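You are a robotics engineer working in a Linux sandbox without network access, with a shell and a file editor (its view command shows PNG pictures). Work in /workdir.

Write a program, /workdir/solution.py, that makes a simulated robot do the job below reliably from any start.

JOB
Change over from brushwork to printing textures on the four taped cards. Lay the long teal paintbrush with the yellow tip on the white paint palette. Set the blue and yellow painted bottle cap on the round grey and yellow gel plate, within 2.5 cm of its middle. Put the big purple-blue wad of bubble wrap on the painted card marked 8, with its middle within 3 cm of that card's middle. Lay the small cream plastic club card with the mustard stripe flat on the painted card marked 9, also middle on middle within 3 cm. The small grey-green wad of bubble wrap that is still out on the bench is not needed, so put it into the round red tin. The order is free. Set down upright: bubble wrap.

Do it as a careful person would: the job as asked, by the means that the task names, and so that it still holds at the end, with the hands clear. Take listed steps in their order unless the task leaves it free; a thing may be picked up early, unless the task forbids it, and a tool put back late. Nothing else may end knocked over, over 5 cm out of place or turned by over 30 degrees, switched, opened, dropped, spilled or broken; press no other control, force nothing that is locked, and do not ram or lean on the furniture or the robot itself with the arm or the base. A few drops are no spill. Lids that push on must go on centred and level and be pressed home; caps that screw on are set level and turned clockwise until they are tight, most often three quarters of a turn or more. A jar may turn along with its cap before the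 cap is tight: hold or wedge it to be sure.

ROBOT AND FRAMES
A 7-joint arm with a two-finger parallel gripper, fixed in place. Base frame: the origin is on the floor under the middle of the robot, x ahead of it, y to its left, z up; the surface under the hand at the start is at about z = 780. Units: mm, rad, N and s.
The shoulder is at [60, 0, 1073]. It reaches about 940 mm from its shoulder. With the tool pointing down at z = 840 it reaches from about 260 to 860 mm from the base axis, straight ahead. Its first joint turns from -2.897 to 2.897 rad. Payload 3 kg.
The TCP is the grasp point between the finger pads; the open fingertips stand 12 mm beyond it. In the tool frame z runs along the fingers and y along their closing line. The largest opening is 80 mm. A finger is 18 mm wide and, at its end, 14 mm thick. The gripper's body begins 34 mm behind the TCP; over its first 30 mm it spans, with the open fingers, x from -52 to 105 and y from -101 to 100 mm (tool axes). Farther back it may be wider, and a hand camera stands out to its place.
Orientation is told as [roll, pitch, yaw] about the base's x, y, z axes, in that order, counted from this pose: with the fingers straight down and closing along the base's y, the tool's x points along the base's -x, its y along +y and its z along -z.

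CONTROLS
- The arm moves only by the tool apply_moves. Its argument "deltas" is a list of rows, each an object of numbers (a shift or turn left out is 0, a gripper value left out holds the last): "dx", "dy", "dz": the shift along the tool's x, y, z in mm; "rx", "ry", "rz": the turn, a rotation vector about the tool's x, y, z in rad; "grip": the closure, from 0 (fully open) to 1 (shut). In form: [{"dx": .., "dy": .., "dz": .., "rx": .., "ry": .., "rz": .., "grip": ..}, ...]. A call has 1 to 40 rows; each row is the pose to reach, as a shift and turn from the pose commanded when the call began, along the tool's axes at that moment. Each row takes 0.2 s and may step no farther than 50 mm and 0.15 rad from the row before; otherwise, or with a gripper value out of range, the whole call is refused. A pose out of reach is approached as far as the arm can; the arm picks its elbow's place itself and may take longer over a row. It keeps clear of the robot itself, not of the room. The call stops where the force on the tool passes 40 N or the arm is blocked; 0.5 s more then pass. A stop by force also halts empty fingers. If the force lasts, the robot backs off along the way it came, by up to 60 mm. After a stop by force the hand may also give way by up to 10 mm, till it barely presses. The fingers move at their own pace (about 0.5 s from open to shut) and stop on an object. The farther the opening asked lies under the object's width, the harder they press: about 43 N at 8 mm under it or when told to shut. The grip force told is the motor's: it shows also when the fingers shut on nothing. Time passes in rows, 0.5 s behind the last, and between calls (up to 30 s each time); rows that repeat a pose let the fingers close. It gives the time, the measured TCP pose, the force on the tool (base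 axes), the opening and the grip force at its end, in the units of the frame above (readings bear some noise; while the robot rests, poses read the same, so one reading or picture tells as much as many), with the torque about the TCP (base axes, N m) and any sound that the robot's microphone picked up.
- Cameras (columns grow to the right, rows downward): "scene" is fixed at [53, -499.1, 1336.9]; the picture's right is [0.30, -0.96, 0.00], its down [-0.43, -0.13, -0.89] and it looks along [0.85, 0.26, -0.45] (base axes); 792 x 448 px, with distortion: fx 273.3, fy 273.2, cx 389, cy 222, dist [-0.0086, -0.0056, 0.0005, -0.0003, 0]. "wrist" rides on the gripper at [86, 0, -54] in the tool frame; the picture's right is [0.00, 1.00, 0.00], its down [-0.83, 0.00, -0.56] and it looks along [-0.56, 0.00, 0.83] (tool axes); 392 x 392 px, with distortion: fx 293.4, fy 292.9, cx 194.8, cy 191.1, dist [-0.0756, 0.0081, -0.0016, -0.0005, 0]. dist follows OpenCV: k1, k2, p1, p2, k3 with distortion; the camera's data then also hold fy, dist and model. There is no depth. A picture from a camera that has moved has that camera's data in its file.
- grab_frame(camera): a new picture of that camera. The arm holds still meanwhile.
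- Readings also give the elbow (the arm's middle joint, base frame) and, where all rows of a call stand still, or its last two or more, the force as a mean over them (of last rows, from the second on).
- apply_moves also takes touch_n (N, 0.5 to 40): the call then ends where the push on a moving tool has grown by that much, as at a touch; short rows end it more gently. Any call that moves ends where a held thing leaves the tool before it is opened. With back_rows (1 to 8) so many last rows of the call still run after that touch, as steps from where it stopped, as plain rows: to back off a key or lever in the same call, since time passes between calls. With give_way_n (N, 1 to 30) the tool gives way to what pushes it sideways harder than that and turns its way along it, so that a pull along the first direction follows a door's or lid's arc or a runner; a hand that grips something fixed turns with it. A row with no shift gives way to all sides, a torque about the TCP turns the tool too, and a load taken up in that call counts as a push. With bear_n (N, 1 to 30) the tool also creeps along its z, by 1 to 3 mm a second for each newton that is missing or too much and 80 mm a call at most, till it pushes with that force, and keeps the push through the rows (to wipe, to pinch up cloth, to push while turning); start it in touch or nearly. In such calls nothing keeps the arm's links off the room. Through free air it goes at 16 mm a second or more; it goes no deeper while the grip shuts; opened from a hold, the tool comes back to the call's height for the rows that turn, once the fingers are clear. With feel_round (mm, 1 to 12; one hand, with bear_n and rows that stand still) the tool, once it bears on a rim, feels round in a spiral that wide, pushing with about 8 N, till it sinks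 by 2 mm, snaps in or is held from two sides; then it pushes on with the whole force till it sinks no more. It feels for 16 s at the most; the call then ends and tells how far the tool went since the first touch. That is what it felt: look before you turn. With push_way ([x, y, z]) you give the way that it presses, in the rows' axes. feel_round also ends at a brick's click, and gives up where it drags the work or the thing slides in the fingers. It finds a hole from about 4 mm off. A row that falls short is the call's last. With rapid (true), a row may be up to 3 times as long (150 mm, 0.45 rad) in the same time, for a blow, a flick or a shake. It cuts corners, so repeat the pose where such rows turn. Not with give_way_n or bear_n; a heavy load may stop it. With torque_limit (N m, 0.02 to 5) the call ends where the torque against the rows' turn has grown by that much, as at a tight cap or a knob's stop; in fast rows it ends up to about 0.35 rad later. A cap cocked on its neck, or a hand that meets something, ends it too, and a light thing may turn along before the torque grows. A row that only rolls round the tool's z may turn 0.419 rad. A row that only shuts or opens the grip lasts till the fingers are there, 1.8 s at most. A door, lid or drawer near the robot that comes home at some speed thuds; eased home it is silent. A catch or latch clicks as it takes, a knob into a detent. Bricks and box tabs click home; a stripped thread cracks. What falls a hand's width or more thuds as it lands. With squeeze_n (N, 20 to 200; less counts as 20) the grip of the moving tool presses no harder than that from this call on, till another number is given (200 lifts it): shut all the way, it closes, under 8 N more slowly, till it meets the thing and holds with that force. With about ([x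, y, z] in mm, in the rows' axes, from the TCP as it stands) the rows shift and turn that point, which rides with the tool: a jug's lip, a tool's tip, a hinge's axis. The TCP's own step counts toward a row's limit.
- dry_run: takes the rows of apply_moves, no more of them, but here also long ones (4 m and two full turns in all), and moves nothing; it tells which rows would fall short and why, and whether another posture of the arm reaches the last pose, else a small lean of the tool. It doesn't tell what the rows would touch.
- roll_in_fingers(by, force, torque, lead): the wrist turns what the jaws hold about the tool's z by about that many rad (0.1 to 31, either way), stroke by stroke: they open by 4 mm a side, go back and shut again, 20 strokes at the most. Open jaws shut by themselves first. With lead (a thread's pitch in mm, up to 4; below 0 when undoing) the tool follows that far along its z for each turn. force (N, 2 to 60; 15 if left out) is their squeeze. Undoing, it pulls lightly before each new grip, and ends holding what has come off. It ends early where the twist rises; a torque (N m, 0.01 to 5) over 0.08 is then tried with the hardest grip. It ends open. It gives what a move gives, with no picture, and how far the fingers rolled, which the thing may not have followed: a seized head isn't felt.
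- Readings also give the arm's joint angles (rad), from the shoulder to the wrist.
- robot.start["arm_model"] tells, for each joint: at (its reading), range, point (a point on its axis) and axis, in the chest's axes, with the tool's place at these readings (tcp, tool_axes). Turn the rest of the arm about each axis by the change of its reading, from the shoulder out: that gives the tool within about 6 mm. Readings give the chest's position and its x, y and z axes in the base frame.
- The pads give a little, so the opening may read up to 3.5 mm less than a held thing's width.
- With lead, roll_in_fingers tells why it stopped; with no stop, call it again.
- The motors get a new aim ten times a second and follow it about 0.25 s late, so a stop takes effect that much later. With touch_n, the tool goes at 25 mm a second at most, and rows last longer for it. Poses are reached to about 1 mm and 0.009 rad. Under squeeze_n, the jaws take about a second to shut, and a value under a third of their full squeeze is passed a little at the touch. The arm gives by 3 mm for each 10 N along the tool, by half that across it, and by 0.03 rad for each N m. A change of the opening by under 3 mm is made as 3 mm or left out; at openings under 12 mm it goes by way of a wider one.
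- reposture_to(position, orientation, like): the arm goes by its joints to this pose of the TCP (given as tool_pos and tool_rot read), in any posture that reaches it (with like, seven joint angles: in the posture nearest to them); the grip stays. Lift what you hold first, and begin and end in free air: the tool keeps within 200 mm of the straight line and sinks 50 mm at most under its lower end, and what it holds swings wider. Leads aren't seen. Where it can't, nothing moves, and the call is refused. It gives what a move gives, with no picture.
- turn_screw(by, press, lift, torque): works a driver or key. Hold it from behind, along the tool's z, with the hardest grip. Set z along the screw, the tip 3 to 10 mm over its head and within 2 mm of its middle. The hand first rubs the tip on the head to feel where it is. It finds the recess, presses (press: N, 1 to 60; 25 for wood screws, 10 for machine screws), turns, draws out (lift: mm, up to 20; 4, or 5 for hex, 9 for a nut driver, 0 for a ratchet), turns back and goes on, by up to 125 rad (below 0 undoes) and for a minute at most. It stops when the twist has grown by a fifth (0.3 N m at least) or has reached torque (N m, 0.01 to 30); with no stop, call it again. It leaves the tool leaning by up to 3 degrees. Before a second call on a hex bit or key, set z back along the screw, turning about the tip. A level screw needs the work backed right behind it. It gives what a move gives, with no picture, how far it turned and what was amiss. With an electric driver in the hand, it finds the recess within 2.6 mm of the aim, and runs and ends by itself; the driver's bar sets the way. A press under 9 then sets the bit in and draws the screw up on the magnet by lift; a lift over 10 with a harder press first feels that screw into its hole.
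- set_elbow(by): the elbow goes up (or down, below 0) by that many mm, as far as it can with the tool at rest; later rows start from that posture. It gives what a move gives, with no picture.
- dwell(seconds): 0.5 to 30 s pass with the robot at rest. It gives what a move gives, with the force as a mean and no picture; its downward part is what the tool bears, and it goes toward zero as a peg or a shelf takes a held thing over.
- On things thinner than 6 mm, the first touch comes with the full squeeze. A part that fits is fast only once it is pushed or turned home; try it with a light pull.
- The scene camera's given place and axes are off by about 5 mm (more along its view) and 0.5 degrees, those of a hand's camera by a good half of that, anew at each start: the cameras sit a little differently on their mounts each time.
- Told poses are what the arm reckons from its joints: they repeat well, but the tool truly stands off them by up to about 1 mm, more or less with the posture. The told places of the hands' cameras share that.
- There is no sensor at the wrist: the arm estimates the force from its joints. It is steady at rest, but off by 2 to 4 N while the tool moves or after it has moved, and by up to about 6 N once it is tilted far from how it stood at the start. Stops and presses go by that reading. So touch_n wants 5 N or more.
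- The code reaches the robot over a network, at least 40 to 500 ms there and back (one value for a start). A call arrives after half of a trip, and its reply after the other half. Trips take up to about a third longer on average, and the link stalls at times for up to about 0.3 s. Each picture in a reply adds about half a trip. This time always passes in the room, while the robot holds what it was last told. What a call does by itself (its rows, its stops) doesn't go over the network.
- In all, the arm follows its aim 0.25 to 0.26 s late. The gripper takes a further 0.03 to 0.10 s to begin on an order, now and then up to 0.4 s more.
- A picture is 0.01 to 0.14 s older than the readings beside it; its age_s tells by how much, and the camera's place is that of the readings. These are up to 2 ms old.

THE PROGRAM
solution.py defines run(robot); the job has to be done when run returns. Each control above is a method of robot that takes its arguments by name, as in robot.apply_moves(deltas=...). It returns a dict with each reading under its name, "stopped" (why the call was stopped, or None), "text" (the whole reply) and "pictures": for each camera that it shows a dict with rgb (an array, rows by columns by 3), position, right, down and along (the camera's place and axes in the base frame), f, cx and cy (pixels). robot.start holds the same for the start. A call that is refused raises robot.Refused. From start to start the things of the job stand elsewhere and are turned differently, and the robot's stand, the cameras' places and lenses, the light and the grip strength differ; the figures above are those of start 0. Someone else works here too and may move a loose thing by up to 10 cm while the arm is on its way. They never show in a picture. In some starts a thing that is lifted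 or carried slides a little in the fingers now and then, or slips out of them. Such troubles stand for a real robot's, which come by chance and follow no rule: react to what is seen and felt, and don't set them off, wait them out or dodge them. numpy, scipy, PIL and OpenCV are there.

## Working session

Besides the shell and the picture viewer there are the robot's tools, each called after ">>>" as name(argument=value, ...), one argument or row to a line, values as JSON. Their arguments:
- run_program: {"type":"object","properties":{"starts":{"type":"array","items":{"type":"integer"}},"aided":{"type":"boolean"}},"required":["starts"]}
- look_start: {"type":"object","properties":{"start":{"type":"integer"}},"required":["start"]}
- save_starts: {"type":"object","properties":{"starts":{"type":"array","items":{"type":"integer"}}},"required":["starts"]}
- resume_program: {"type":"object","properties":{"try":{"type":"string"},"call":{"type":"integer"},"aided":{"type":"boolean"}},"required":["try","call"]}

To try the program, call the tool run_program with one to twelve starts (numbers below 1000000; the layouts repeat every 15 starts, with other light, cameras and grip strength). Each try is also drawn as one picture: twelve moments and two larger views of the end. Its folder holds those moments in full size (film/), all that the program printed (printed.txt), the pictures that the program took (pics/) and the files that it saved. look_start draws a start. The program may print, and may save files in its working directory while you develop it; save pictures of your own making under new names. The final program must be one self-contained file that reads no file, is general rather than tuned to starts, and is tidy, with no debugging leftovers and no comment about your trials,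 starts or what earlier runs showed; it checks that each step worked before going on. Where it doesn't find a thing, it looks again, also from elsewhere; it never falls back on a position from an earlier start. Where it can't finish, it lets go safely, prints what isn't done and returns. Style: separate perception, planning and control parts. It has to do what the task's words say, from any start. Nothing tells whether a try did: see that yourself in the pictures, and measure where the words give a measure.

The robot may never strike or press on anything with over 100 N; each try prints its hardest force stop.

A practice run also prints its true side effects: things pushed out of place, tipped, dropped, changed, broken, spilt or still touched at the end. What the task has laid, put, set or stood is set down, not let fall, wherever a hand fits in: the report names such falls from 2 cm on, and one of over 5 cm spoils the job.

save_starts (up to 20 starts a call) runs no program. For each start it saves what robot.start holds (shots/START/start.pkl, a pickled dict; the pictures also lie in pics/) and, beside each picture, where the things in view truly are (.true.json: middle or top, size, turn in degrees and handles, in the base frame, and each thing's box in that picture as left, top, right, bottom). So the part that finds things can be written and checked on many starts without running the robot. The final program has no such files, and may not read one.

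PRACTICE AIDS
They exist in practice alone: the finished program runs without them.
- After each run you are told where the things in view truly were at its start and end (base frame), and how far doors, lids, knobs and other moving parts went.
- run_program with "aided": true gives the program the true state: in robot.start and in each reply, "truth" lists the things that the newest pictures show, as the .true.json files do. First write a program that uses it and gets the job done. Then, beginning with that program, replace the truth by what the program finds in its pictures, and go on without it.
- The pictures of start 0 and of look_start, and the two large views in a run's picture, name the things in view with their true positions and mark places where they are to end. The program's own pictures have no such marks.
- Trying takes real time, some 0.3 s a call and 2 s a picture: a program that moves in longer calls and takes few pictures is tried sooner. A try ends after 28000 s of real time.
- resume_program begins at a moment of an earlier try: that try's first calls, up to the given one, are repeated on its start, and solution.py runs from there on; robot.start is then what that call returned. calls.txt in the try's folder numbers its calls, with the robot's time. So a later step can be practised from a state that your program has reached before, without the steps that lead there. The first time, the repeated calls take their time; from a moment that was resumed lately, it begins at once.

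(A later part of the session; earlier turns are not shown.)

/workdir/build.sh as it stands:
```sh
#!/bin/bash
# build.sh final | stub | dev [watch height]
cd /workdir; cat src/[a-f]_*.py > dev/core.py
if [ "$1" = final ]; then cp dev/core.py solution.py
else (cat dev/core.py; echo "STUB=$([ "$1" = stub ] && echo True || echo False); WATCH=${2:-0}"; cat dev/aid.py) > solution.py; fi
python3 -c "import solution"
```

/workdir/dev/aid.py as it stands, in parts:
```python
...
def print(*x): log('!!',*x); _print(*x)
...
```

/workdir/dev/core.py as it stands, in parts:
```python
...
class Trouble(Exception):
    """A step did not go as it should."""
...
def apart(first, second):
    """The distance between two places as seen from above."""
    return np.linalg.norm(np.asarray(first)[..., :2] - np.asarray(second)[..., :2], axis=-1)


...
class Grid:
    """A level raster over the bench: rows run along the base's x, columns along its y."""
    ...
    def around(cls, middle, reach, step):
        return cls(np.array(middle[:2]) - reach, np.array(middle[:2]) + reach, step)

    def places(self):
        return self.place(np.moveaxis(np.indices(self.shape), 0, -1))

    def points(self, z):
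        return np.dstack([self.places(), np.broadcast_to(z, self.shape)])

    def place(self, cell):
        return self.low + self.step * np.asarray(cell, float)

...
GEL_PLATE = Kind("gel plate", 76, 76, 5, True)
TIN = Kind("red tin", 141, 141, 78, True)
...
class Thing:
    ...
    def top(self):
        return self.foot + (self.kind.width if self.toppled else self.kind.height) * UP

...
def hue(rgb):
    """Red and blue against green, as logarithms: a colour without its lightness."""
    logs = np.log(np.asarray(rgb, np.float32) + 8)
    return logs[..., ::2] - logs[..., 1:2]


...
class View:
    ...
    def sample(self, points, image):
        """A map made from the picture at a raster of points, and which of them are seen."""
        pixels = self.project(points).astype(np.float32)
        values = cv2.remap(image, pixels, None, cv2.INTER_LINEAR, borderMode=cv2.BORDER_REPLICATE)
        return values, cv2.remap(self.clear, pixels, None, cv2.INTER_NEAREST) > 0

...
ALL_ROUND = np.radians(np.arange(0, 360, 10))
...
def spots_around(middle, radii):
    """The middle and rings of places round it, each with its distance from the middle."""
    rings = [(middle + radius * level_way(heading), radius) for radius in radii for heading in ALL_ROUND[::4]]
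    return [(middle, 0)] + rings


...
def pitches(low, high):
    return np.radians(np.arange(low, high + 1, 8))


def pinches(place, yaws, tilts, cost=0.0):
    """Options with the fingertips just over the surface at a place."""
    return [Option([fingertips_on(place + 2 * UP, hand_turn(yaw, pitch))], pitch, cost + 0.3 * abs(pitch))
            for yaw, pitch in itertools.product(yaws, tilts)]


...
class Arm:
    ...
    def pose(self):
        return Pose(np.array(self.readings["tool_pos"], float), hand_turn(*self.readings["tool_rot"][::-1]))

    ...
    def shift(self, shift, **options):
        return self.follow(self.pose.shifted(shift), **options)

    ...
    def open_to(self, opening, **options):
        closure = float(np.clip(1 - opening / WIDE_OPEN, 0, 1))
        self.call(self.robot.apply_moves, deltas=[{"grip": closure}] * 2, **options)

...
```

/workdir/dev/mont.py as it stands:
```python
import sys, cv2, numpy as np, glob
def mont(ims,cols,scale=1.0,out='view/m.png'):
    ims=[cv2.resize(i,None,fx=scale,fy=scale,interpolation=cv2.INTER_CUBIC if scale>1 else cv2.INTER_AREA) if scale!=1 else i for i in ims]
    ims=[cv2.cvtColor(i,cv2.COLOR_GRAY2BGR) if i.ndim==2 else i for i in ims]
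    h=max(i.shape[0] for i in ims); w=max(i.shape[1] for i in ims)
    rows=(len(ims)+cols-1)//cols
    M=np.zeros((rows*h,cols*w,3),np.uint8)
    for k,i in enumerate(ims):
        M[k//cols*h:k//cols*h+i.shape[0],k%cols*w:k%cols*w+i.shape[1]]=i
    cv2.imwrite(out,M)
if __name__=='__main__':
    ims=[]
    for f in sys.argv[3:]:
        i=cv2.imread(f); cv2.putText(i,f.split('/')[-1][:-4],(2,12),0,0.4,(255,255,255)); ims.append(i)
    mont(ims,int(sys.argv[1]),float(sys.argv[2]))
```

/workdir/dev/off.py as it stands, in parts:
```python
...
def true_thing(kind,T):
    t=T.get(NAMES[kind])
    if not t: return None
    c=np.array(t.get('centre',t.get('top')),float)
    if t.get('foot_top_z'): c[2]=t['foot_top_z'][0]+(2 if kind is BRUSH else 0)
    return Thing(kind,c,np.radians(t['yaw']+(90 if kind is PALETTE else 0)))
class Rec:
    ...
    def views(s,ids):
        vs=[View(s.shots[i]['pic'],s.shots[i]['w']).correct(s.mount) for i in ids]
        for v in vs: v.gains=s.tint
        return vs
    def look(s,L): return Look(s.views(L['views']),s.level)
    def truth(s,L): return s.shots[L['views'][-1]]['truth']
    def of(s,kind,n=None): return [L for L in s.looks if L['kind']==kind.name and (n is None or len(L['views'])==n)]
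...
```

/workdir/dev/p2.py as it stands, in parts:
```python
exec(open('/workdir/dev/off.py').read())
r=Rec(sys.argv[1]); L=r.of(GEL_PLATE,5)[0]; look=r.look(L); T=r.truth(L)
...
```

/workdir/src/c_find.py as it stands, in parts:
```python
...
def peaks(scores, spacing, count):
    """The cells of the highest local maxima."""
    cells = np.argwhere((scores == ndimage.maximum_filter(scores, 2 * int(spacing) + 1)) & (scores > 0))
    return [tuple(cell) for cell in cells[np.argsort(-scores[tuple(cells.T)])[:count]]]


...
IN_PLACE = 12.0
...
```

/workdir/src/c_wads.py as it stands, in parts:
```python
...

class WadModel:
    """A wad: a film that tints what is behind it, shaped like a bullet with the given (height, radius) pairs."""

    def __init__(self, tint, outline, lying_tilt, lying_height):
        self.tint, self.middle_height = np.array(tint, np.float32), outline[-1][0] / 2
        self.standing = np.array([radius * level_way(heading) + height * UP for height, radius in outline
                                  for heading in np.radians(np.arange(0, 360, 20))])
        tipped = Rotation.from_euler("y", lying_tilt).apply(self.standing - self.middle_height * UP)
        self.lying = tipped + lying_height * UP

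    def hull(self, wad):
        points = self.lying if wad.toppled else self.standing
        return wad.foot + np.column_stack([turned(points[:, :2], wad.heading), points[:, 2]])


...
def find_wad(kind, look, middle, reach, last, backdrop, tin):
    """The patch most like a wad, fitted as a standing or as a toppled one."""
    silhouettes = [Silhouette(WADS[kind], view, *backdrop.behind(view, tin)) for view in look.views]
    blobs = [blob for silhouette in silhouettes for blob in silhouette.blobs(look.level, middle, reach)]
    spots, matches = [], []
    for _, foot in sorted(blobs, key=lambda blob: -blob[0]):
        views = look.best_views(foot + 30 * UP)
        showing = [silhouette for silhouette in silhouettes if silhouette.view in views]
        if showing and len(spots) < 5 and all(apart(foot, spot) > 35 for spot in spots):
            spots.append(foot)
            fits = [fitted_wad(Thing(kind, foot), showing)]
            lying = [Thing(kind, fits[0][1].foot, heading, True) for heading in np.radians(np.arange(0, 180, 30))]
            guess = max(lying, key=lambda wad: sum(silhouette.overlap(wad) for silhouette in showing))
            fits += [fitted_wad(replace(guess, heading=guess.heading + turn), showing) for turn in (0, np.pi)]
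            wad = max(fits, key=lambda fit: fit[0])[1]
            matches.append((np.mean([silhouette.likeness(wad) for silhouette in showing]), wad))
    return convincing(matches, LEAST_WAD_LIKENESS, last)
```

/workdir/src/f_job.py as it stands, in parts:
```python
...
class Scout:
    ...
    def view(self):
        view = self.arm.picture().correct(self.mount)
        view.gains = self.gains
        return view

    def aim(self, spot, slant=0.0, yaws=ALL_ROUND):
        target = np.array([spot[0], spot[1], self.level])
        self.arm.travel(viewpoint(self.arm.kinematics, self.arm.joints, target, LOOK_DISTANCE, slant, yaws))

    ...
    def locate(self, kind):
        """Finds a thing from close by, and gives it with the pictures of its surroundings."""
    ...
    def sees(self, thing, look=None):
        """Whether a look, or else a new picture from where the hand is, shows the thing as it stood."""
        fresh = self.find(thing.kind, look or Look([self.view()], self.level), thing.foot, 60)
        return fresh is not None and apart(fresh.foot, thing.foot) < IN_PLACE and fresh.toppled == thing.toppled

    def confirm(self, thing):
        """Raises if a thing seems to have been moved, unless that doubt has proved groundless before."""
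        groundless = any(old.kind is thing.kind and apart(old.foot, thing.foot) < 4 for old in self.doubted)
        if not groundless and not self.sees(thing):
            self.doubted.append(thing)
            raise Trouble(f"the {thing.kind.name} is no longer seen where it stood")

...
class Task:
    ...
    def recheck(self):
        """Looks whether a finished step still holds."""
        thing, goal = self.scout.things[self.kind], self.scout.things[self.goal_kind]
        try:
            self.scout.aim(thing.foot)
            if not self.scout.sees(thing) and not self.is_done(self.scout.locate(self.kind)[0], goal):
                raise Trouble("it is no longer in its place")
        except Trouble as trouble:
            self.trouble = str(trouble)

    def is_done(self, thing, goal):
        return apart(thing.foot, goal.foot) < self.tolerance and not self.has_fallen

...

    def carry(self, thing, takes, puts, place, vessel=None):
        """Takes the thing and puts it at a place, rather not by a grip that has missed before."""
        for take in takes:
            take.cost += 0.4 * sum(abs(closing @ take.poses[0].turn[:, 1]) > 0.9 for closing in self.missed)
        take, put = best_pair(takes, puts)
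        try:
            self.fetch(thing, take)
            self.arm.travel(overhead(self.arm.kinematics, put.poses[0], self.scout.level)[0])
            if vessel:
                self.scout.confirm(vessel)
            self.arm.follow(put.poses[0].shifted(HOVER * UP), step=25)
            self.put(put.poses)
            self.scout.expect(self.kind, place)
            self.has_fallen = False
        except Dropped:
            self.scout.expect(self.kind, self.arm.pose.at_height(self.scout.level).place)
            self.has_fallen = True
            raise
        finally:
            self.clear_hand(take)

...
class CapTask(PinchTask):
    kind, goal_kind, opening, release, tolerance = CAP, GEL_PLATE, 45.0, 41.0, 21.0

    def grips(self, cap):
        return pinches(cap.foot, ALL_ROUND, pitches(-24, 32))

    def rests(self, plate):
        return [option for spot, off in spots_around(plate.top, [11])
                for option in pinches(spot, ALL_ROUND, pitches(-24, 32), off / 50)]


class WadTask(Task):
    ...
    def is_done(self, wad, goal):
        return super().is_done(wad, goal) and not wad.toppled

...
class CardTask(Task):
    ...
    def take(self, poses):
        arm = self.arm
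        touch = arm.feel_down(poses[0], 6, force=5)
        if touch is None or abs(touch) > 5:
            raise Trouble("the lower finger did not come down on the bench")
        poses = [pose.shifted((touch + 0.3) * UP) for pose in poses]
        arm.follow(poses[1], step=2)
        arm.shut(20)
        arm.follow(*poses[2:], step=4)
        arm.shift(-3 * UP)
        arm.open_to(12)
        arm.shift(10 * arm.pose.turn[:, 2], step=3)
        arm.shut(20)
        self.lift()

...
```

View /workdir/view/m.png

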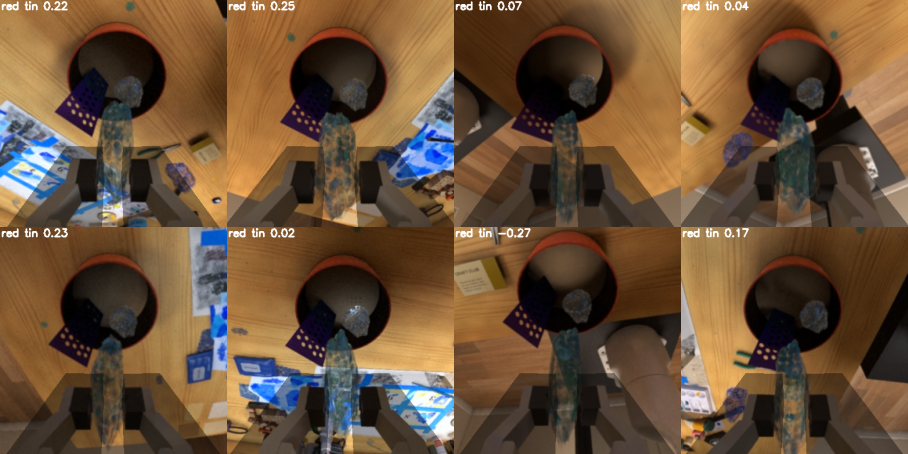

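```bash
cd /workdir && cat > dev/p3.py <<'E'
exec(open('/workdir/dev/off.py').read())
def rim_shift(tin, view):
    grid = Grid.around(tin.foot, tin.kind.width, 2.0)
    redness = hue(view.sample(grid.points(tin.top[2]), view.rgb)[0])[..., 0]
    beyond = tin.beyond(grid.places())
    ring = (np.abs(beyond + 1) < 2) - 1.0 * (np.abs(beyond + 7) < 2)
    s=cv2.filter2D(np.clip(redness,0.3,0.7), -1, ring)
    cells=peaks(s,6,2)
    return [(grid.place(c)-tin.foot[:2],s[c].round(1)) for c in cells]
for d in sys.argv[1:]:
    R=Rec(d)
    for L in R.of(TIN,1):
        tin=true_thing(TIN,R.truth(L)); v=R.views(L['views'])[0]
        print(d,rim_shift(tin,v), rim_shift(replace(tin,foot=tin.foot+[30,20,0]),v)[0])
E
python3 dev/p3.py runs/01[89]*
```

```text
runs/018_start30 [(array([-1.,  1.]), np.float32(121.6)), (array([103., -89.]), np.float32(41.9))] (array([-31., -19.]), np.float32(121.6))
runs/018_start31 [(array([-1.,  3.]), np.float32(121.5)), (array([-115.,  -73.]), np.float32(42.8))] (array([-31., -17.]), np.float32(121.5))
runs/019_start32 [(array([3., 1.]), np.float32(133.7)), (array([-119.,   67.]), np.float32(46.6))] (array([-27., -19.]), np.float32(133.7))
runs/019_start33 [(array([ 3., -1.]), np.float32(140.9)), (array([141.,  -7.]), np.float32(41.8))] (array([-27., -21.]), np.float32(140.9))
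runs/019_start35 [(array([3., 3.]), np.float32(144.2)), (array([-141.,  -95.]), np.float32(46.2))] (array([-27., -17.]), np.float32(144.2))
runs/019_start36 [(array([-3.,  1.]), np.float32(130.2)), (array([141., -93.]), np.float32(51.5))] (array([-33., -19.]), np.float32(130.2))
runs/019_start37 [(array([ 3., -1.]), np.float32(142.5)), (array([-95., 141.]), np.float32(50.8))] (array([-27., -21.]), np.float32(142.5))
runs/019_start38 [(array([1., 1.]), np.float32(145.6)), (array([119.,  71.]), np.float32(43.7))] (array([-29., -19.]), np.float32(145.6))
```

```bash
cd /workdir && grep -H -B3 -A3 "left the" runs/01[1-9]*/log.txt | grep -v "runs/01[56]" | cut -c1-210 | head -90; ls runs | wc -l
```

```text
runs/011_start16/log.txt-52 apply [324.2, 481.6, 839.4] [ 0.    0.   -0.01] F [0.1, 1.9, 0.2] w 32.5 3.1   
runs/011_start16/log.txt-53 apply [324.2, 481.6, 839.4] [ 0.    0.   -0.01] F [0.1, 1.8, 0.2] w 29.4 6.3   
runs/011_start16/log.txt-      * green[330.0, 483.0, 817.0] y-66.0 t3 was [324.0, 482.0, 817.0]
runs/011_start16/log.txt:54 apply [324.2, 481.6, 839.4] [ 0.    0.   -0.01] F [1.2, 1.3, 1.1] w 24.2 6.2  stopped in row 2: the held thing left the tool; the commande 
runs/011_start16/log.txt-      * green[333.0, 482.0, 818.0] y-75.0 t3 was [330.0, 483.0, 817.0]
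runs/011_start16/log.txt-55 apply [324.2, 481.5, 839.7] [-0.    0.   -0.01] F [1.5, 1.4, 1.5] w 21.4 7.5   
runs/011_start16/log.txt-      * green[333.0, 482.0, 878.0] y-75.0 t3 was [333.0, 482.0, 818.0]
--
runs/011_start16/log.txt-  find purple-blue wad 1 (array([365., 288., 780.]), np.float64(137.0)) 
runs/011_start16/log.txt-151 apply [364.4, 287.9, 838.9] [0. 0. 0.] F [1.0, 2.4, -0.6] w 80.0 0.1 {'touch_n': 6}  
runs/011_start16/log.txt-152 apply [364.4, 288.0, 839.2] [0. 0. 0.] F [0.9, 2.3, -0.4] w 62.3 1.4   
runs/011_start16/log.txt:153 apply [364.4, 288.0, 839.4] [-0.  0.  0.] F [0.7, 1.8, 0.4] w 57.7 2.3  stopped in row 2: the held thing left the tool; the commande 
runs/011_start16/log.txt-154 apply [363.9, 287.4, 839.7] [-0. -0.  0.] F [1.4, 3.3, 2.5] w 54.6 2.7   
runs/011_start16/log.txt:155 apply [364.1, 287.2, 840.0] [-0. -0.  0.] F [0.0, 2.4, 0.8] w 50.2 5.1  stopped in row 2: the held thing left the tool; the commande 
runs/011_start16/log.txt-156 apply [364.3, 287.5, 840.5] [-0. -0.  0.] F [1.0, 2.5, 1.4] w 47.4 7.5   
runs/011_start16/log.txt-      * blue[364.0, 285.0, 882.0] y142.0 t2 was [364.0, 286.0, 823.0]
runs/011_start16/log.txt-157 apply [363.8, 287.3, 900.2] [-0. -0.  0.] F [-0.1, -0.1, 0.1] w 47.1 6.4   
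--
runs/011_start17/log.txt-51 apply [208.4, 596.0, 838.7] [ 0.   -0.14  0.  ] F [0.5, -0.1, 1.3] w 64.0 0.0 {'touch_n': 6}  
runs/011_start17/log.txt-52 apply [208.5, 596.0, 838.8] [ 0.   -0.14  0.  ] F [0.5, -0.1, 1.2] w 33.0 3.5   
runs/011_start17/log.txt-      * green[209.0, 593.0, 817.0] y-131.0 t1 was [208.0, 595.0, 817.0]
runs/011_start17/log.txt:53 apply [207.7, 595.0, 837.6] [-0.   -0.14  0.  ] F [1.0, 0.5, 0.0] w 27.7 0.2  stopped in row 2: the held thing left the tool; the commande 
runs/011_start17/log.txt:54 apply [207.8, 595.1, 838.0] [ 0.   -0.14  0.  ] F [0.7, 0.4, 0.6] w 23.8 2.8  stopped in row 2: the held thing left the tool; the commande 
runs/011_start17/log.txt-55 apply [208.0, 595.1, 838.7] [-0.   -0.14  0.  ] F [0.7, 0.3, 1.0] w 21.1 5.9   
runs/011_start17/log.txt-56 apply [207.9, 595.1, 839.2] [-0.   -0.14  0.  ] F [0.4, 0.1, 2.5] w 18.5 12.6   
runs/011_start17/log.txt-      * green[211.0, 593.0, 876.0] y-116.0 t2 was [211.0, 593.0, 818.0]
--
runs/011_start17/log.txt-  find purple-blue wad 1 (array([382., 167., 780.]), np.float64(-3.0)) 
runs/011_start17/log.txt-152 apply [381.7, 167.9, 839.3] [-0.   -0.14  2.44] F [-0.6, 0.3, 1.3] w 79.9 0.1 {'touch_n': 6}  
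runs/011_start17/log.txt-      * blue[386.0, 172.0, 823.0] y-3.0 t0 was [382.0, 167.0, 823.0]
runs/011_start17/log.txt:153 apply [381.6, 167.8, 839.6] [-0.   -0.14  2.44] F [-1.0, 0.5, 2.0] w 61.4 1.1  stopped in row 2: the held thing left the tool; the commande 
runs/011_start17/log.txt-154 apply [381.5, 167.7, 839.8] [-0.01 -0.14  2.44] F [-1.5, 0.3, 2.1] w 58.1 2.4   
runs/011_start17/log.txt:155 apply [381.8, 167.6, 839.9] [-0.01 -0.14  2.44] F [-1.1, 0.1, 1.8] w 54.1 0.1  stopped in row 2: the held thing left the tool; the commande 
runs/011_start17/log.txt-156 apply [381.8, 167.6, 840.3] [-0.01 -0.14  2.44] F [-0.1, -0.2, 3.5] w 51.2 4.1   
runs/011_start17/log.txt-157 apply [382.0, 167.6, 841.0] [-0.01 -0.13  2.44] F [0.4, -0.1, 3.7] w 47.9 6.8   
runs/011_start17/log.txt-158 apply [382.2, 167.7, 840.8] [-0.01 -0.14  2.44] F [0.6, -0.1, 3.4] w 44.6 12.8   
--
runs/011_start18/log.txt-  find grey-green wad 1 (array([505., 506., 780.]), np.float64(141.0)) 
runs/011_start18/log.txt-51 apply [505.0, 505.7, 838.8] [ 0.    0.   -0.01] F [-0.4, 0.5, 2.1] w 64.0 0.0 {'touch_n': 6}  
runs/011_start18/log.txt-      * green[498.0, 506.0, 817.0] y100.0 t5 was [505.0, 506.0, 817.0]
runs/011_start18/log.txt:52 apply [505.0, 505.8, 838.9] [ 0.    0.   -0.01] F [-0.7, 1.1, 1.4] w 31.6 0.6  stopped in row 2: the held thing left the tool; the commande 
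runs/011_start18/log.txt-      * green[495.0, 506.0, 817.0] y89.0 t0 was [498.0, 506.0, 817.0]
runs/011_start18/log.txt-53 apply [505.0, 505.7, 838.7] [ 0.    0.   -0.01] F [-0.9, 1.3, 1.3] w 27.9 0.1   
runs/011_start18/log.txt:54 apply [505.0, 505.7, 838.7] [ 0.    0.   -0.01] F [-0.9, 1.3, 1.3] w 23.3 2.0  stopped in row 2: the held thing left the tool; the commande 
runs/011_start18/log.txt:55 apply [505.0, 505.7, 838.7] [ 0.    0.   -0.01] F [-0.9, 1.3, 1.3] w 16.5 22.0  stopped in row 2: the held thing left the tool; the commande 
runs/011_start18/log.txt-      * green[495.0, 507.0, 877.0] y87.0 t0 was [495.0, 506.0, 818.0]
runs/011_start18/log.txt-56 apply [505.1, 505.8, 898.7] [ 0.    0.   -0.01] F [-0.1, 1.0, -2.1] w 21.1 4.4   
runs/011_start18/log.txt-      * green[495.0, 506.0, 1009.0] y87.0 t0 was [495.0, 507.0, 877.0]
--
runs/011_start18/log.txt-152 apply [328.9, 129.9, 838.5] [0.   0.28 0.35] F [0.9, 0.3, 1.3] w 62.1 0.0   
runs/011_start18/log.txt-153 apply [328.9, 129.9, 838.5] [0.   0.28 0.35] F [0.9, 0.3, 1.4] w 58.2 0.0   
runs/011_start18/log.txt-154 apply [328.9, 129.9, 838.5] [0.   0.28 0.35] F [0.9, 0.3, 1.2] w 54.2 0.0   
runs/011_start18/log.txt:155 apply [328.9, 129.9, 838.5] [0.   0.28 0.35] F [0.9, 0.3, 1.2] w 48.7 3.2  stopped in row 2: the held thing left the tool; the commande 
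runs/011_start18/log.txt:156 apply [328.9, 129.9, 838.4] [0.   0.28 0.35] F [0.9, 0.4, 1.2] w 45.6 3.2  stopped in row 2: the held thing left the tool; the commande 
runs/011_start18/log.txt:157 apply [328.9, 130.1, 838.3] [0.   0.28 0.35] F [-0.2, 0.4, 1.2] w 46.5 12.9  stopped in row 2: the held thing left the tool; the commande 
runs/011_start18/log.txt-      * blue[325.0, 129.0, 823.0] y118.0 t0 was [330.0, 129.0, 823.0]
runs/011_start18/log.txt:158 apply [328.5, 130.0, 861.2] [0.   0.28 0.35] F [1.1, 0.3, -1.2] w 41.6 0.0  stopped in row 3: the held thing left the tool; the commande 
runs/011_start18/log.txt-159 apply [328.6, 130.0, 861.1] [0.   0.28 0.35] F [1.2, 0.3, -1.3] w 79.6 0.0   
runs/011_start18/log.txt-!! purple-blue wad: it slipped out of the fingers
runs/011_start18/log.txt-== purple-blue wad cpu 29
--
runs/011_start18/log.txt-188 apply [324.6, 129.6, 839.3] [-0.   -0.27 -2.97] F [-0.7, -0.1, 2.0] w 54.0 1.9   
runs/011_start18/log.txt-      * blue[322.0, 128.0, 823.0] y110.0 t0 was [325.0, 129.0, 823.0]
runs/011_start18/log.txt-189 apply [324.6, 129.6, 839.5] [ 0.   -0.27 -2.97] F [1.0, 0.1, 1.3] w 50.0 3.0   
runs/011_start18/log.txt:190 apply [324.3, 129.4, 838.6] [ 0.   -0.28 -2.97] F [0.8, 0.1, 1.0] w 46.1 0.0  stopped in row 2: the held thing left the tool; the commande 
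runs/011_start18/log.txt:191 apply [324.2, 129.4, 838.7] [ 0.   -0.27 -2.97] F [0.8, 0.0, 1.2] w 36.9 15.2  stopped in row 2: the held thing left the tool; the commande 
runs/011_start18/log.txt-      * blue[321.0, 128.0, 883.0] y107.0 t0 was [321.0, 128.0, 824.0]
runs/011_start18/log.txt-192 apply [324.7, 129.6, 899.0] [ 0.   -0.27 -2.97] F [0.7, 0.0, -0.7] w 42.6 5.4   
runs/011_start18/log.txt-      * blue[321.0, 128.0, 1015.0] y107.0 t0 was [321.0, 128.0, 883.0]
--
runs/011_start20/log.txt-      * blue[428.0, 165.0, 823.0] y-88.0 t0 was [428.0, 163.0, 823.0]
runs/011_start20/log.txt-155 apply [428.2, 163.1, 839.4] [ 0.   -0.   -0.01] F [0.9, 0.5, 0.7] w 54.1 0.9   
runs/011_start20/log.txt-156 apply [428.2, 163.1, 839.4] [ 0.   -0.   -0.01] F [0.8, 0.6, 0.5] w 50.2 2.3   
runs/011_start20/log.txt:157 apply [428.2, 163.3, 839.8] [ 0.   -0.   -0.01] F [1.7, 0.1, -0.3] w 41.2 11.1  stopped in row 2: the held thing left the tool; the commande 
runs/011_start20/log.txt-      * blue[428.0, 165.0, 883.0] y-88.0 t0 was [429.0, 165.0, 824.0]
runs/011_start20/log.txt-158 apply [428.1, 163.4, 900.1] [ 0.   -0.   -0.01] F [1.2, 0.0, -1.7] w 46.9 2.8   
runs/011_start20/log.txt-      * blue[428.0, 165.0, 1013.0] y-88.0 t0 was [428.0, 165.0, 883.0]
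--
runs/011_start21/log.txt-  find grey-green wad 1 (array([346., 424., 780.]), np.float64(128.0)) 
runs/011_start21/log.txt-51 apply [346.8, 423.5, 838.3] [-0.  0.  0.] F [0.8, -1.3, 1.6] w 64.0 0.0 {'touch_n': 6}  
runs/011_start21/log.txt-      * green[337.0, 422.0, 817.0] y98.0 t0 was [346.0, 424.0, 817.0]
runs/011_start21/log.txt:52 apply [346.9, 423.5, 838.5] [-0.  0. -0.] F [0.3, -0.8, 1.2] w 30.3 0.1  stopped in row 2: the held thing left the tool; the commande 
runs/011_start21/log.txt-53 apply [346.8, 423.4, 838.5] [-0.  0. -0.] F [0.2, -0.8, 1.4] w 27.3 0.0   
runs/011_start21/log.txt:54 apply [346.8, 423.4, 838.6] [-0.  0. -0.] F [0.3, -0.5, 1.1] w 24.1 0.1  stopped in row 2: the held thing left the tool; the commande 
runs/011_start21/log.txt:55 apply [346.8, 423.4, 838.7] [-0.  0. -0.] F [0.2, -0.6, 1.0] w 18.9 9.0  stopped in row 2: the held thing left the tool; the commande 
runs/011_start21/log.txt-      * green[335.0, 424.0, 877.0] y89.0 t0 was [336.0, 424.0, 817.0]
runs/011_start21/log.txt-56 apply [346.3, 423.1, 898.9] [-0.  0. -0.] F [0.8, -0.9, -2.5] w 18.9 9.5   
runs/011_start21/log.txt-      * green[336.0, 423.0, 1009.0] y89.0 t0 was [335.0, 424.0, 877.0]
--
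runs/011_start21/log.txt-  find purple-blue wad 1 (array([440., 286., 780.]), np.float64(46.0)) 
45
```

```bash
cd /workdir && grep -H -B5 "slipped out\|no card in" runs/01[2-9]*/log.txt | grep -v "runs/01[56]" | sed 's/runs\///; s/log.txt//' | cut -c1-150 | head -60
```

```text
014_start24/-      * blue[569.0, 120.0, 879.0] y165.0 t7 was [569.0, 119.0, 823.0]
014_start24/-250 apply [576.4, 122.7, 900.5] [ 0.   -0.14 -0.  ] F [-0.3, -0.6, -0.3] w 39.7 9.3  stopped in row 6: the held thing left the tool; the 
014_start24/-      * blue[614.0, 176.0, 805.0] y55.0 t111 was [569.0, 120.0, 879.0]
014_start24/-      * black[604.0, 254.0, 788.0] y-142.0 t0 was [603.0, 252.0, 788.0]
014_start24/-251 apply [576.4, 122.8, 900.5] [ 0.   -0.14 -0.  ] F [-0.1, -0.6, -0.1] w 80.0 0.1   
014_start24/:!! purple-blue wad: it slipped out of the fingers
--
014_start25/-      * round[732.0, 42.0, 846.0] y75.0 t1 was [732.0, 41.0, 786.0]
014_start25/-110 apply [732.0, 41.7, 857.7] [ 0.   -0.28  1.32] F [0.1, -1.6, 1.1] w 6.6 24.7   
014_start25/-      * round[729.0, 41.0, 786.0] y76.0 t0 was [732.0, 42.0, 846.0]
014_start25/-111 apply [731.7, 41.7, 939.3] [-0.   -0.28  1.32] F [-0.1, -0.4, 0.1] w 0.0 0.5  stopped in row 4: the held thing left the tool; the com
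014_start25/-112 apply [731.8, 41.6, 939.8] [-0.   -0.28  1.32] F [-0.5, -0.6, 0.2] w 17.2 0.0   
014_start25/:!! paintbrush: it slipped out of the fingers
--
014_start25/-196 apply [529.1, -121.5, 899.5] [-0.   -0.14  1.22] F [1.1, -1.8, -1.1] w 40.3 8.2   
014_start25/-      * blue[530.0, -123.0, 1014.0] y168.0 t3 was [530.0, -122.0, 883.0]
014_start25/-      * blue[483.0, -77.0, 827.0] y179.0 t83 was [530.0, -123.0, 1014.0]
014_start25/-198 repos [592.8, -115.1, 1044.8] [ 0.02 -0.12  1.07] F [2.2, 1.6, -4.6] w 37.3 0.1  the held thing left the tool; the commanded pose is 
014_start25/-      * blue[470.0, -19.0, 811.0] y-94.0 t85 was [483.0, -77.0, 827.0]
014_start25/:!! purple-blue wad: it slipped out of the fingers
--
014_start26/-237 apply [378.0, 128.0, 794.4] [ 0.   -0.28  2.27] F [-1.1, 0.6, 1.7] w 44.8 0.0 {'touch_n': 6.0} stopped in row 11: the force on the to
014_start26/-238 apply [378.2, 128.2, 796.6] [ 0.   -0.28  2.27] F [-1.1, 0.5, 0.3] w 44.8 0.1   
014_start26/-239 apply [378.2, 128.2, 796.5] [ 0.   -0.28  2.27] F [-1.4, 0.2, 0.1] w 29.6 23.2 {'squeeze_n': 25}  
014_start26/-240 apply [377.9, 127.2, 842.9] [ 0.   -0.28  2.27] F [-0.8, 0.6, -1.6] w 0.0 16.0  stopped in row 5: the held thing left the tool; the c
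014_start26/-241 apply [377.8, 127.0, 842.8] [ 0.   -0.28  2.27] F [-0.1, 0.5, -1.5] w 41.2 0.0   
014_start26/:!! bottle cap: it slipped out of the fingers
--
014_start29/-      * blue[410.0, 366.0, 883.0] y-108.0 t1 was [410.0, 366.0, 823.0]
014_start29/-160 apply [411.6, 366.3, 898.4] [0. 0. 0.] F [0.8, 0.9, -0.1] w 47.7 6.5   
014_start29/-      * blue[409.0, 366.0, 830.0] y-108.0 t0 was [410.0, 366.0, 883.0]
014_start29/-161 apply [411.0, 366.0, 1031.1] [0. 0. 0.] F [-0.7, -0.1, 0.4] w 45.1 0.2  stopped in row 6: the held thing left the tool; the commande 
014_start29/-      * blue[409.0, 366.0, 823.0] y-108.0 t0 was [409.0, 366.0, 830.0]
014_start29/:!! purple-blue wad: it slipped out of the fingers
--
--
--
019_start32/-352 apply [330.1, 274.5, 912.4] [ 0.49  0.   -0.02] F [0.9, -0.3, -2.4] w 0.0 16.7   
019_start32/-355 apply [677.9, 70.2, 928.3] [ 0.7 -0.   0. ] F [1.6, -1.1, -0.4] w 0.0 16.6   
019_start32/-356 apply [677.6, 69.0, 851.6] [0.7 0.  0. ] F [0.4, -0.1, 0.3] w 0.0 16.8 {'touch_n': 7}  
019_start32/-357 apply [677.5, 69.4, 832.4] [0.7 0.  0. ] F [1.9, -1.1, -0.9] w 0.0 15.9 {'touch_n': 5}  
019_start32/-358 apply [677.4, 69.4, 832.4] [0.7 0.  0. ] F [1.9, -1.1, -0.8] w 24.0 0.0   
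019_start32/:!! club card: there was no card in the fingers
--
019_start32/-594 apply [329.2, 274.5, 912.2] [ 0.49 -0.   -0.02] F [0.2, -0.3, -2.2] w 0.0 16.2   
019_start32/-597 apply [677.3, 69.4, 928.0] [ 0.7 -0.   0. ] F [-0.1, -0.6, -0.3] w 0.0 16.2   
019_start32/-598 apply [677.5, 69.8, 850.8] [0.69 0.   0.  ] F [1.8, -0.2, -0.6] w 0.0 16.0 {'touch_n': 7}  
019_start32/-599 apply [678.1, 69.6, 832.8] [0.69 0.   0.  ] F [-0.1, -0.5, -0.4] w 0.0 16.8 {'touch_n': 5}  
019_start32/-600 apply [678.1, 69.5, 832.9] [0.69 0.   0.  ] F [-0.1, -0.5, -0.4] w 24.0 0.2   
019_start32/:!! club card: there was no card in the fingers
019_start32/-  find grey-green wad 1 m0.48 r0.00 [353.9 -92.9 780.1] 0  true [356. -93. 784.] -36 err 2.1 t0.2
019_start32/-  find paintbrush 1 m0.55 r-1.43 [623.9 397.2 789.8] -179  true [624. 397. 795.] -179 err 0.2 t2.0
019_start32/-  find purple-blue wad 1 m0.58 r0.00 [774.4 244.5 780.1] 0  true [776. 244. 782.] -142 err 1.7 t0.3
019_start32/-  find bottle cap 1 m0.50 r0.05 [762.3 409.8 780.1] 7  true [763. 409. 787.] 7 err 1.1 t0.2
019_start32/:!! Not done: the club card to the card marked 9, since there was no card in the fingers.
```

```bash
cd /workdir && python3 - <<'E'
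import re
def sub(f,a,b,n=1):
    s=open(f).read(); assert s.count(a)>=1,(f,a); open(f,'w').write(s.replace(a,b,n))
J='src/f_job.py'
sub(J,"""        arm.open_to(12)
        arm.shift(10 * arm.pose.turn[:, 2], step=3)
""","""        arm.open_to(12)
        along, across = arm.pose.turn[:, 2], arm.pose.turn[:, 1]
        arm.shift(9 * along + 6 * np.sign(across[2]) * across, step=3)
""")
sub(J,"""        return pinches(cap.foot, ALL_ROUND, pitches(-24, 32))""","""        return pinches(cap.foot, ALL_ROUND, self.tilts)""")
sub(J,"""        return [option for spot, off in spots_around(plate.top, [11])
                for option in pinches(spot, ALL_ROUND, pitches(-24, 32), off / 50)]""","""        return [option for spot, off in spots_around(plate.top, [9, 15])
                for option in pinches(spot, ALL_ROUND, self.tilts, (off / 25) ** 2)]""")
sub(J,"""CAP, GEL_PLATE, 45.0, 41.0, 21.0
""","""CAP, GEL_PLATE, 45.0, 41.0, 21.0
    tilts = np.radians([-24, -16, -8, 0, 8, 16, 24, 30, 36, 41])
""")
sub(J,"""        thing, goal = self.scout.things[self.kind], self.scout.things[self.goal_kind]
        try:
            self.scout.aim(thing.foot)
            if not self.scout.sees(thing) and not self.is_done(self.scout.locate(self.kind)[0], goal):
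""","""        try:
            if not self.is_done(self.scout.locate(self.kind)[0], self.scout.things[self.goal_kind]):
""")
sub(J,"""            if vessel:
                self.scout.confirm(vessel)
""","""            if tin and rim_shift(tin, self.scout.view()) > IN_PLACE:
                raise Trouble("the tin has been moved")
""")
sub(J,"place, vessel=None)","place, tin=None)")
sub('src/c_wads.py',"""class WadModel:""",'''def rim_shift(tin, view):
    """How far from where the tin stood a picture shows its red rim."""
    grid = Grid.around(tin.foot, tin.kind.width, 2.0)
    redness = hue(view.sample(grid.points(tin.top[2]), view.rgb)[0])[..., 0]
    beyond = tin.beyond(grid.places())
    scores = cv2.filter2D(np.clip(redness, 0.3, 0.7), -1, 1.0 * (np.abs(beyond + 1) < 2) - (np.abs(beyond + 7) < 2))
    return apart(grid.place(np.unravel_index(scores.argmax(), grid.shape)), tin.foot)


class WadModel:''')
sub('src/c_wads.py',"""            wad = max(fits""","""            if last and len(look.views) == 1:
                fits = [fit for fit in fits if fit[1].toppled == last.toppled]
            wad = max(fits""")
sub('src/c_wads.py','''fitted as a standing or as a toppled one."""''','''fitted as a standing or a toppled one; one picture can't tell which."""''')
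E
./build.sh dev 0
```

```text
(no output)
```

>>> run_program(
  starts=[47,48,53,39],
  aided=true,
)

```text
start 47: the program ran to its end; ended at 613 s after 335 calls; force stops 0; side effects: none; picture: runs/020_start47/film.png
truly, at the start (base frame, mm): round paintbrush middle [632.0, 242.0, 787.0], turned 75.0 degrees; paint palette middle [625.0, 396.0, 788.0], turned -89.0 degrees; large painted bottle cap middle [258.0, 220.0, 784.0], turned -160.0 degrees; round gel plate middle [774.0, 415.0, 784.0], turned -90.0 degrees; blue bubble wrap wad middle [382.0, 167.0, 823.0], turned -3.0 degrees; number 8 card top [775.0, 243.0, 782.0], turned -90.0 degrees; green bubble wrap wad middle [208.0, 596.0, 817.0], turned -168.0 degrees; red scrap tin middle [341.0, -103.0, 819.0], turned 178.0 degrees; plastic club card middle [330.0, 287.0, 797.0], turned -90.0 degrees; number 9 card top [678.0, 88.0, 782.0], turned -90.0 degrees; purple stencil middle [288.0, -115.0, 845.0], turned -166.0 degrees; grey bubble wrap wad middle [344.0, -145.0, 821.0], turned -177.0 degrees; teal pliers middle [421.0, 220.0, 784.0], turned -104.0 degrees; pliers handle middle [436.0, 237.0, 784.0], turned to 6.9 degrees (shut 0.0, open 40.0); bottom tape strip middle [638.0, 163.0, 783.0], turned -90.0 degrees; water mister pump middle [786.0, -59.0, 915.0], slid to -0.0 (shut 0.0, open 6.0)
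truly, at the end (base frame, mm): round paintbrush middle [623.0, 397.0, 798.0], turned -179.0 degrees; paint palette middle [625.0, 396.0, 788.0], turned -89.0 degrees; large painted bottle cap middle [772.0, 416.0, 791.0], turned -49.0 degrees; round gel plate middle [774.0, 415.0, 784.0], turned -90.0 degrees; blue bubble wrap wad middle [774.0, 246.0, 825.0], turned -142.0 degrees; number 8 card top [775.0, 243.0, 782.0], turned -90.0 degrees; green bubble wrap wad middle [354.0, -91.0, 821.0], turned 95.0 degrees; red scrap tin middle [341.0, -103.0, 819.0], turned 178.0 degrees; plastic club card middle [676.0, 84.0, 783.0], turned 90.0 degrees; number 9 card top [678.0, 88.0, 782.0], turned -90.0 degrees; water mister pump middle [786.0, -59.0, 915.0], slid to -0.0 (shut 0.0, open 6.0); water mister middle [786.0, -59.0, 842.0], turned 110.0 degrees; right tape strip middle [740.0, 16.0, 782.0], turned -90.0 degrees; blue paper offcut middle [731.0, -87.0, 782.0], its own corners [[674.0, -55.0, 782.0], [673.0, -123.0, 782.0], [786.0, -123.0, 782.0], [781.0, -31.0, 782.0]], 100% lying open; wooden spool middle [844.0, -68.0, 799.0], turned 25.0 degrees; short flat brush middle [721.0, -104.0, 785.0], turned -158.0 degrees
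truly, parts that move: pliers handle turns from 0 (shut) to 40 (open) degrees: 6.9 at the start, 6.9 to 6.9 on the way, 6.9 at the end; water mister pump slides from 0 (shut) to 6 (open) mm: -0 at the start, -0 to -0 on the way, -0 at the end; punch button slides from 0 (shut) to 4 (open) mm: -0 at the start, -0 to -0 on the way, -0 at the end; front art card turns from 0 (shut) to -138 (open) degrees: 0 at the start, 0 to 0 on the way, 0 at the end; date stamp handle slides from 0 (shut) to 12 (open) mm: -0 at the start, -0 to -0 on the way, -0 at the end; brayer roller turns from 0 (shut) to 360 (open) degrees: -0.1 at the start, -0.1 to -0.1 on the way, -0.1 at the end
All five things were seen in their places.

start 48: the program ran to its end; ended at 598 s after 335 calls; force stops 0; side effects: none; picture: runs/020_start48/film.png
truly, at the start (base frame, mm): round paintbrush middle [732.0, 142.0, 787.0], turned 75.0 degrees; paint palette middle [725.0, 297.0, 788.0], turned -89.0 degrees; large painted bottle cap middle [429.0, 357.0, 784.0], turned 125.0 degrees; round gel plate middle [874.0, 315.0, 784.0], turned -90.0 degrees; blue bubble wrap wad middle [329.0, 130.0, 823.0], turned 117.0 degrees; number 8 card top [875.0, 143.0, 782.0], turned -90.0 degrees; green bubble wrap wad middle [505.0, 506.0, 817.0], turned 141.0 degrees; red scrap tin middle [386.0, -90.0, 819.0], turned 83.0 degrees; plastic club card middle [430.0, 187.0, 797.0], turned -90.0 degrees; number 9 card top [778.0, -12.0, 782.0], turned -90.0 degrees; purple stencil middle [379.0, -36.0, 845.0], turned 99.0 degrees; grey bubble wrap wad middle [344.0, -89.0, 821.0], turned 88.0 degrees; teal pliers middle [521.0, 117.0, 784.0], turned -105.0 degrees
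truly, at the end (base frame, mm): round paintbrush middle [727.0, 298.0, 798.0], turned -179.0 degrees; paint palette middle [725.0, 297.0, 788.0], turned -89.0 degrees; large painted bottle cap middle [861.0, 323.0, 791.0], turned -2.0 degrees; round gel plate middle [874.0, 315.0, 784.0], turned -90.0 degrees; blue bubble wrap wad middle [875.0, 155.0, 825.0], turned -81.0 degrees; number 8 card top [875.0, 143.0, 782.0], turned -90.0 degrees; green bubble wrap wad middle [405.0, -109.0, 821.0], turned -112.0 degrees; red scrap tin middle [386.0, -90.0, 819.0], turned 82.0 degrees; plastic club card middle [779.0, -15.0, 783.0], turned 90.0 degrees; number 9 card top [778.0, -12.0, 782.0], turned -90.0 degrees; water mister pump middle [886.0, -159.0, 915.0], slid to -0.0 (shut 0.0, open 6.0); water mister middle [886.0, -159.0, 842.0], turned 110.0 degrees; centre tape strip middle [826.0, 62.0, 782.0], turned -90.0 degrees; right tape strip middle [840.0, -84.0, 782.0], turned -90.0 degrees; painted card sheet middle [821.0, 56.0, 782.0], turned -90.0 degrees; middle tape strip middle [849.0, 66.0, 782.0], turned -90.0 degrees
truly, parts that move: pliers handle turns from 0 (shut) to 40 (open) degrees: 4.4 at the start, 4.4 to 4.4 on the way, 4.4 at the end; punch button slides from 0 (shut) to 4 (open) mm: -0 at the start, -0 to -0 on the way, -0 at the end; water mister pump slides from 0 (shut) to 6 (open) mm: -0 at the start, -0 to -0 on the way, -0 at the end; date stamp handle slides from 0 (shut) to 12 (open) mm: -0 at the start, -0 to -0 on the way, -0 at the end
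All five things were seen in their places.

start 53: the program ran to its end; ended at 588 s after 371 calls; force stops 0; side effects: none; picture: runs/020_start53/film.png
truly, at the start (base frame, mm): round paintbrush middle [682.0, 192.0, 787.0], turned 75.0 degrees; paint palette middle [675.0, 346.0, 788.0], turned -89.0 degrees; large painted bottle cap middle [361.0, 383.0, 784.0], turned -153.0 degrees; round gel plate middle [824.0, 365.0, 784.0], turned -90.0 degrees; blue bubble wrap wad middle [524.0, 297.0, 823.0], turned -168.0 degrees; number 8 card top [825.0, 193.0, 782.0], turned -90.0 degrees; green bubble wrap wad middle [304.0, 283.0, 817.0], turned -18.0 degrees; red scrap tin middle [422.0, -3.0, 819.0], turned 58.0 degrees; plastic club card middle [380.0, 237.0, 797.0], turned -90.0 degrees; number 9 card top [728.0, 38.0, 782.0], turned -90.0 degrees; purple stencil middle [438.0, 49.0, 845.0], turned 75.0 degrees; grey bubble wrap wad middle [384.0, 15.0, 821.0], turned 64.0 degrees; teal pliers middle [471.0, 167.0, 784.0], turned -105.0 degrees; pliers handle middle [487.0, 182.0, 784.0], turned to 4.4 degrees (shut 0.0, open 40.0); bottom tape strip middle [688.0, 113.0, 783.0], turned -90.0 degrees
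truly, at the end (base frame, mm): round paintbrush middle [678.0, 349.0, 798.0], turned -179.0 degrees; paint palette middle [675.0, 346.0, 788.0], turned -89.0 degrees; large painted bottle cap middle [810.0, 370.0, 791.0], turned -83.0 degrees; round gel plate middle [824.0, 365.0, 784.0], turned -90.0 degrees; blue bubble wrap wad middle [823.0, 191.0, 825.0], turned -176.0 degrees; number 8 card top [825.0, 193.0, 782.0], turned -90.0 degrees; green bubble wrap wad middle [430.0, -12.0, 821.0], turned 151.0 degrees; red scrap tin middle [422.0, -3.0, 819.0], turned 58.0 degrees; plastic club card middle [731.0, 40.0, 783.0], turned 90.0 degrees; number 9 card top [728.0, 38.0, 782.0], turned -90.0 degrees; water mister pump middle [836.0, -109.0, 915.0], slid to -0.0 (shut 0.0, open 6.0); water mister middle [836.0, -109.0, 842.0], turned 110.0 degrees; centre tape strip middle [776.0, 112.0, 782.0], turned -90.0 degrees; painted card sheet middle [771.0, 106.0, 782.0], turned -90.0 degrees; middle tape strip middle [799.0, 116.0, 782.0], turned -90.0 degrees; right tape strip middle [790.0, -34.0, 782.0], turned -90.0 degrees
truly, parts that move: pliers handle turns from 0 (shut) to 40 (open) degrees: 4.4 at the start, 4.4 to 4.4 on the way, 4.4 at the end; punch button slides from 0 (shut) to 4 (open) mm: -0 at the start, -0 to -0 on the way, -0 at the end; water mister pump slides from 0 (shut) to 6 (open) mm: -0 at the start, -0 to -0 on the way, -0 at the end; date stamp handle slides from 0 (shut) to 12 (open) mm: -0 at the start, -0 to -0 on the way, -0 at the end
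purple-blue wad: the purple-blue wad is no longer seen where it stood
All five things were seen in their places.

start 39: the program ran to its end; ended at 1474 s after 695 calls; force stops 0; side effects: wrap blue tipped; picture: runs/020_start39/film.png
truly, at the start (base frame, mm): round paintbrush middle [732.0, 42.0, 787.0], turned 75.0 degrees; paint palette middle [725.0, 196.0, 788.0], turned -89.0 degrees; large painted bottle cap middle [377.0, 206.0, 784.0], turned 141.0 degrees; round gel plate middle [874.0, 215.0, 784.0], turned -90.0 degrees; blue bubble wrap wad middle [577.0, 127.0, 823.0], turned -165.0 degrees; number 8 card top [875.0, 43.0, 782.0], turned -90.0 degrees; green bubble wrap wad middle [495.0, 148.0, 817.0], turned 105.0 degrees; red scrap tin middle [405.0, -256.0, 819.0], turned 7.0 degrees; plastic club card middle [430.0, 87.0, 797.0], turned -90.0 degrees; number 9 card top [778.0, -112.0, 782.0], turned -90.0 degrees
truly, at the end (base frame, mm): round paintbrush middle [726.0, 198.0, 798.0], turned -179.0 degrees; paint palette middle [725.0, 196.0, 788.0], turned -89.0 degrees; large painted bottle cap middle [874.0, 215.0, 791.0], turned -99.0 degrees; round gel plate middle [874.0, 215.0, 784.0], turned -90.0 degrees; blue bubble wrap wad middle [356.0, 241.0, 806.0], turned 32.0 degrees; number 8 card top [875.0, 43.0, 782.0], turned -90.0 degrees; green bubble wrap wad middle [392.0, -279.0, 821.0], turned -9.0 degrees; red scrap tin middle [405.0, -256.0, 819.0], turned 7.0 degrees; plastic club card middle [778.0, -112.0, 783.0], turned -90.0 degrees; number 9 card top [778.0, -112.0, 782.0], turned -90.0 degrees; water mister pump middle [886.0, -259.0, 915.0], slid to -0.0 (shut 0.0, open 6.0); water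 mister middle [885.0, -259.0, 842.0], turned 110.0 degrees; centre tape strip middle [826.0, -38.0, 782.0], turned -90.0 degrees; painted card sheet middle [821.0, -44.0, 782.0], turned -90.0 degrees; middle tape strip middle [849.0, -34.0, 782.0], turned -90.0 degrees; right tape strip middle [840.0, -184.0, 782.0], turned -90.0 degrees
truly, parts that move: pliers handle turns from 0 (shut) to 40 (open) degrees: 4.4 at the start, 4.4 to 4.4 on the way, 4.4 at the end; punch button slides from 0 (shut) to 4 (open) mm: -0 at the start, -0 to -0 on the way, -0 at the end; date stamp handle slides from 0 (shut) to 12 (open) mm: -0 at the start, -0 to -0 on the way, -0 at the end; water mister pump slides from 0 (shut) to 6 (open) mm: -0 at the start, -0 to -0 on the way, -0 at the end
purple-blue wad: the fingers did not close on it
purple-blue wad: it slipped out of the fingers
purple-blue wad: the purple-blue wad is no longer seen where it stood
purple-blue wad: the purple-blue wad is no longer seen where it stood
purple-blue wad: the purple-blue wad is no longer seen where it stood
purple-blue wad: there is no room for the hand
purple-blue wad: the fingers did not close on it
purple-blue wad: the purple-blue wad is no longer seen where it stood
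purple-blue wad: the fingers did not close on it
Not done: the purple-blue wad to the card marked 8, since the fingers did not close on it.
```

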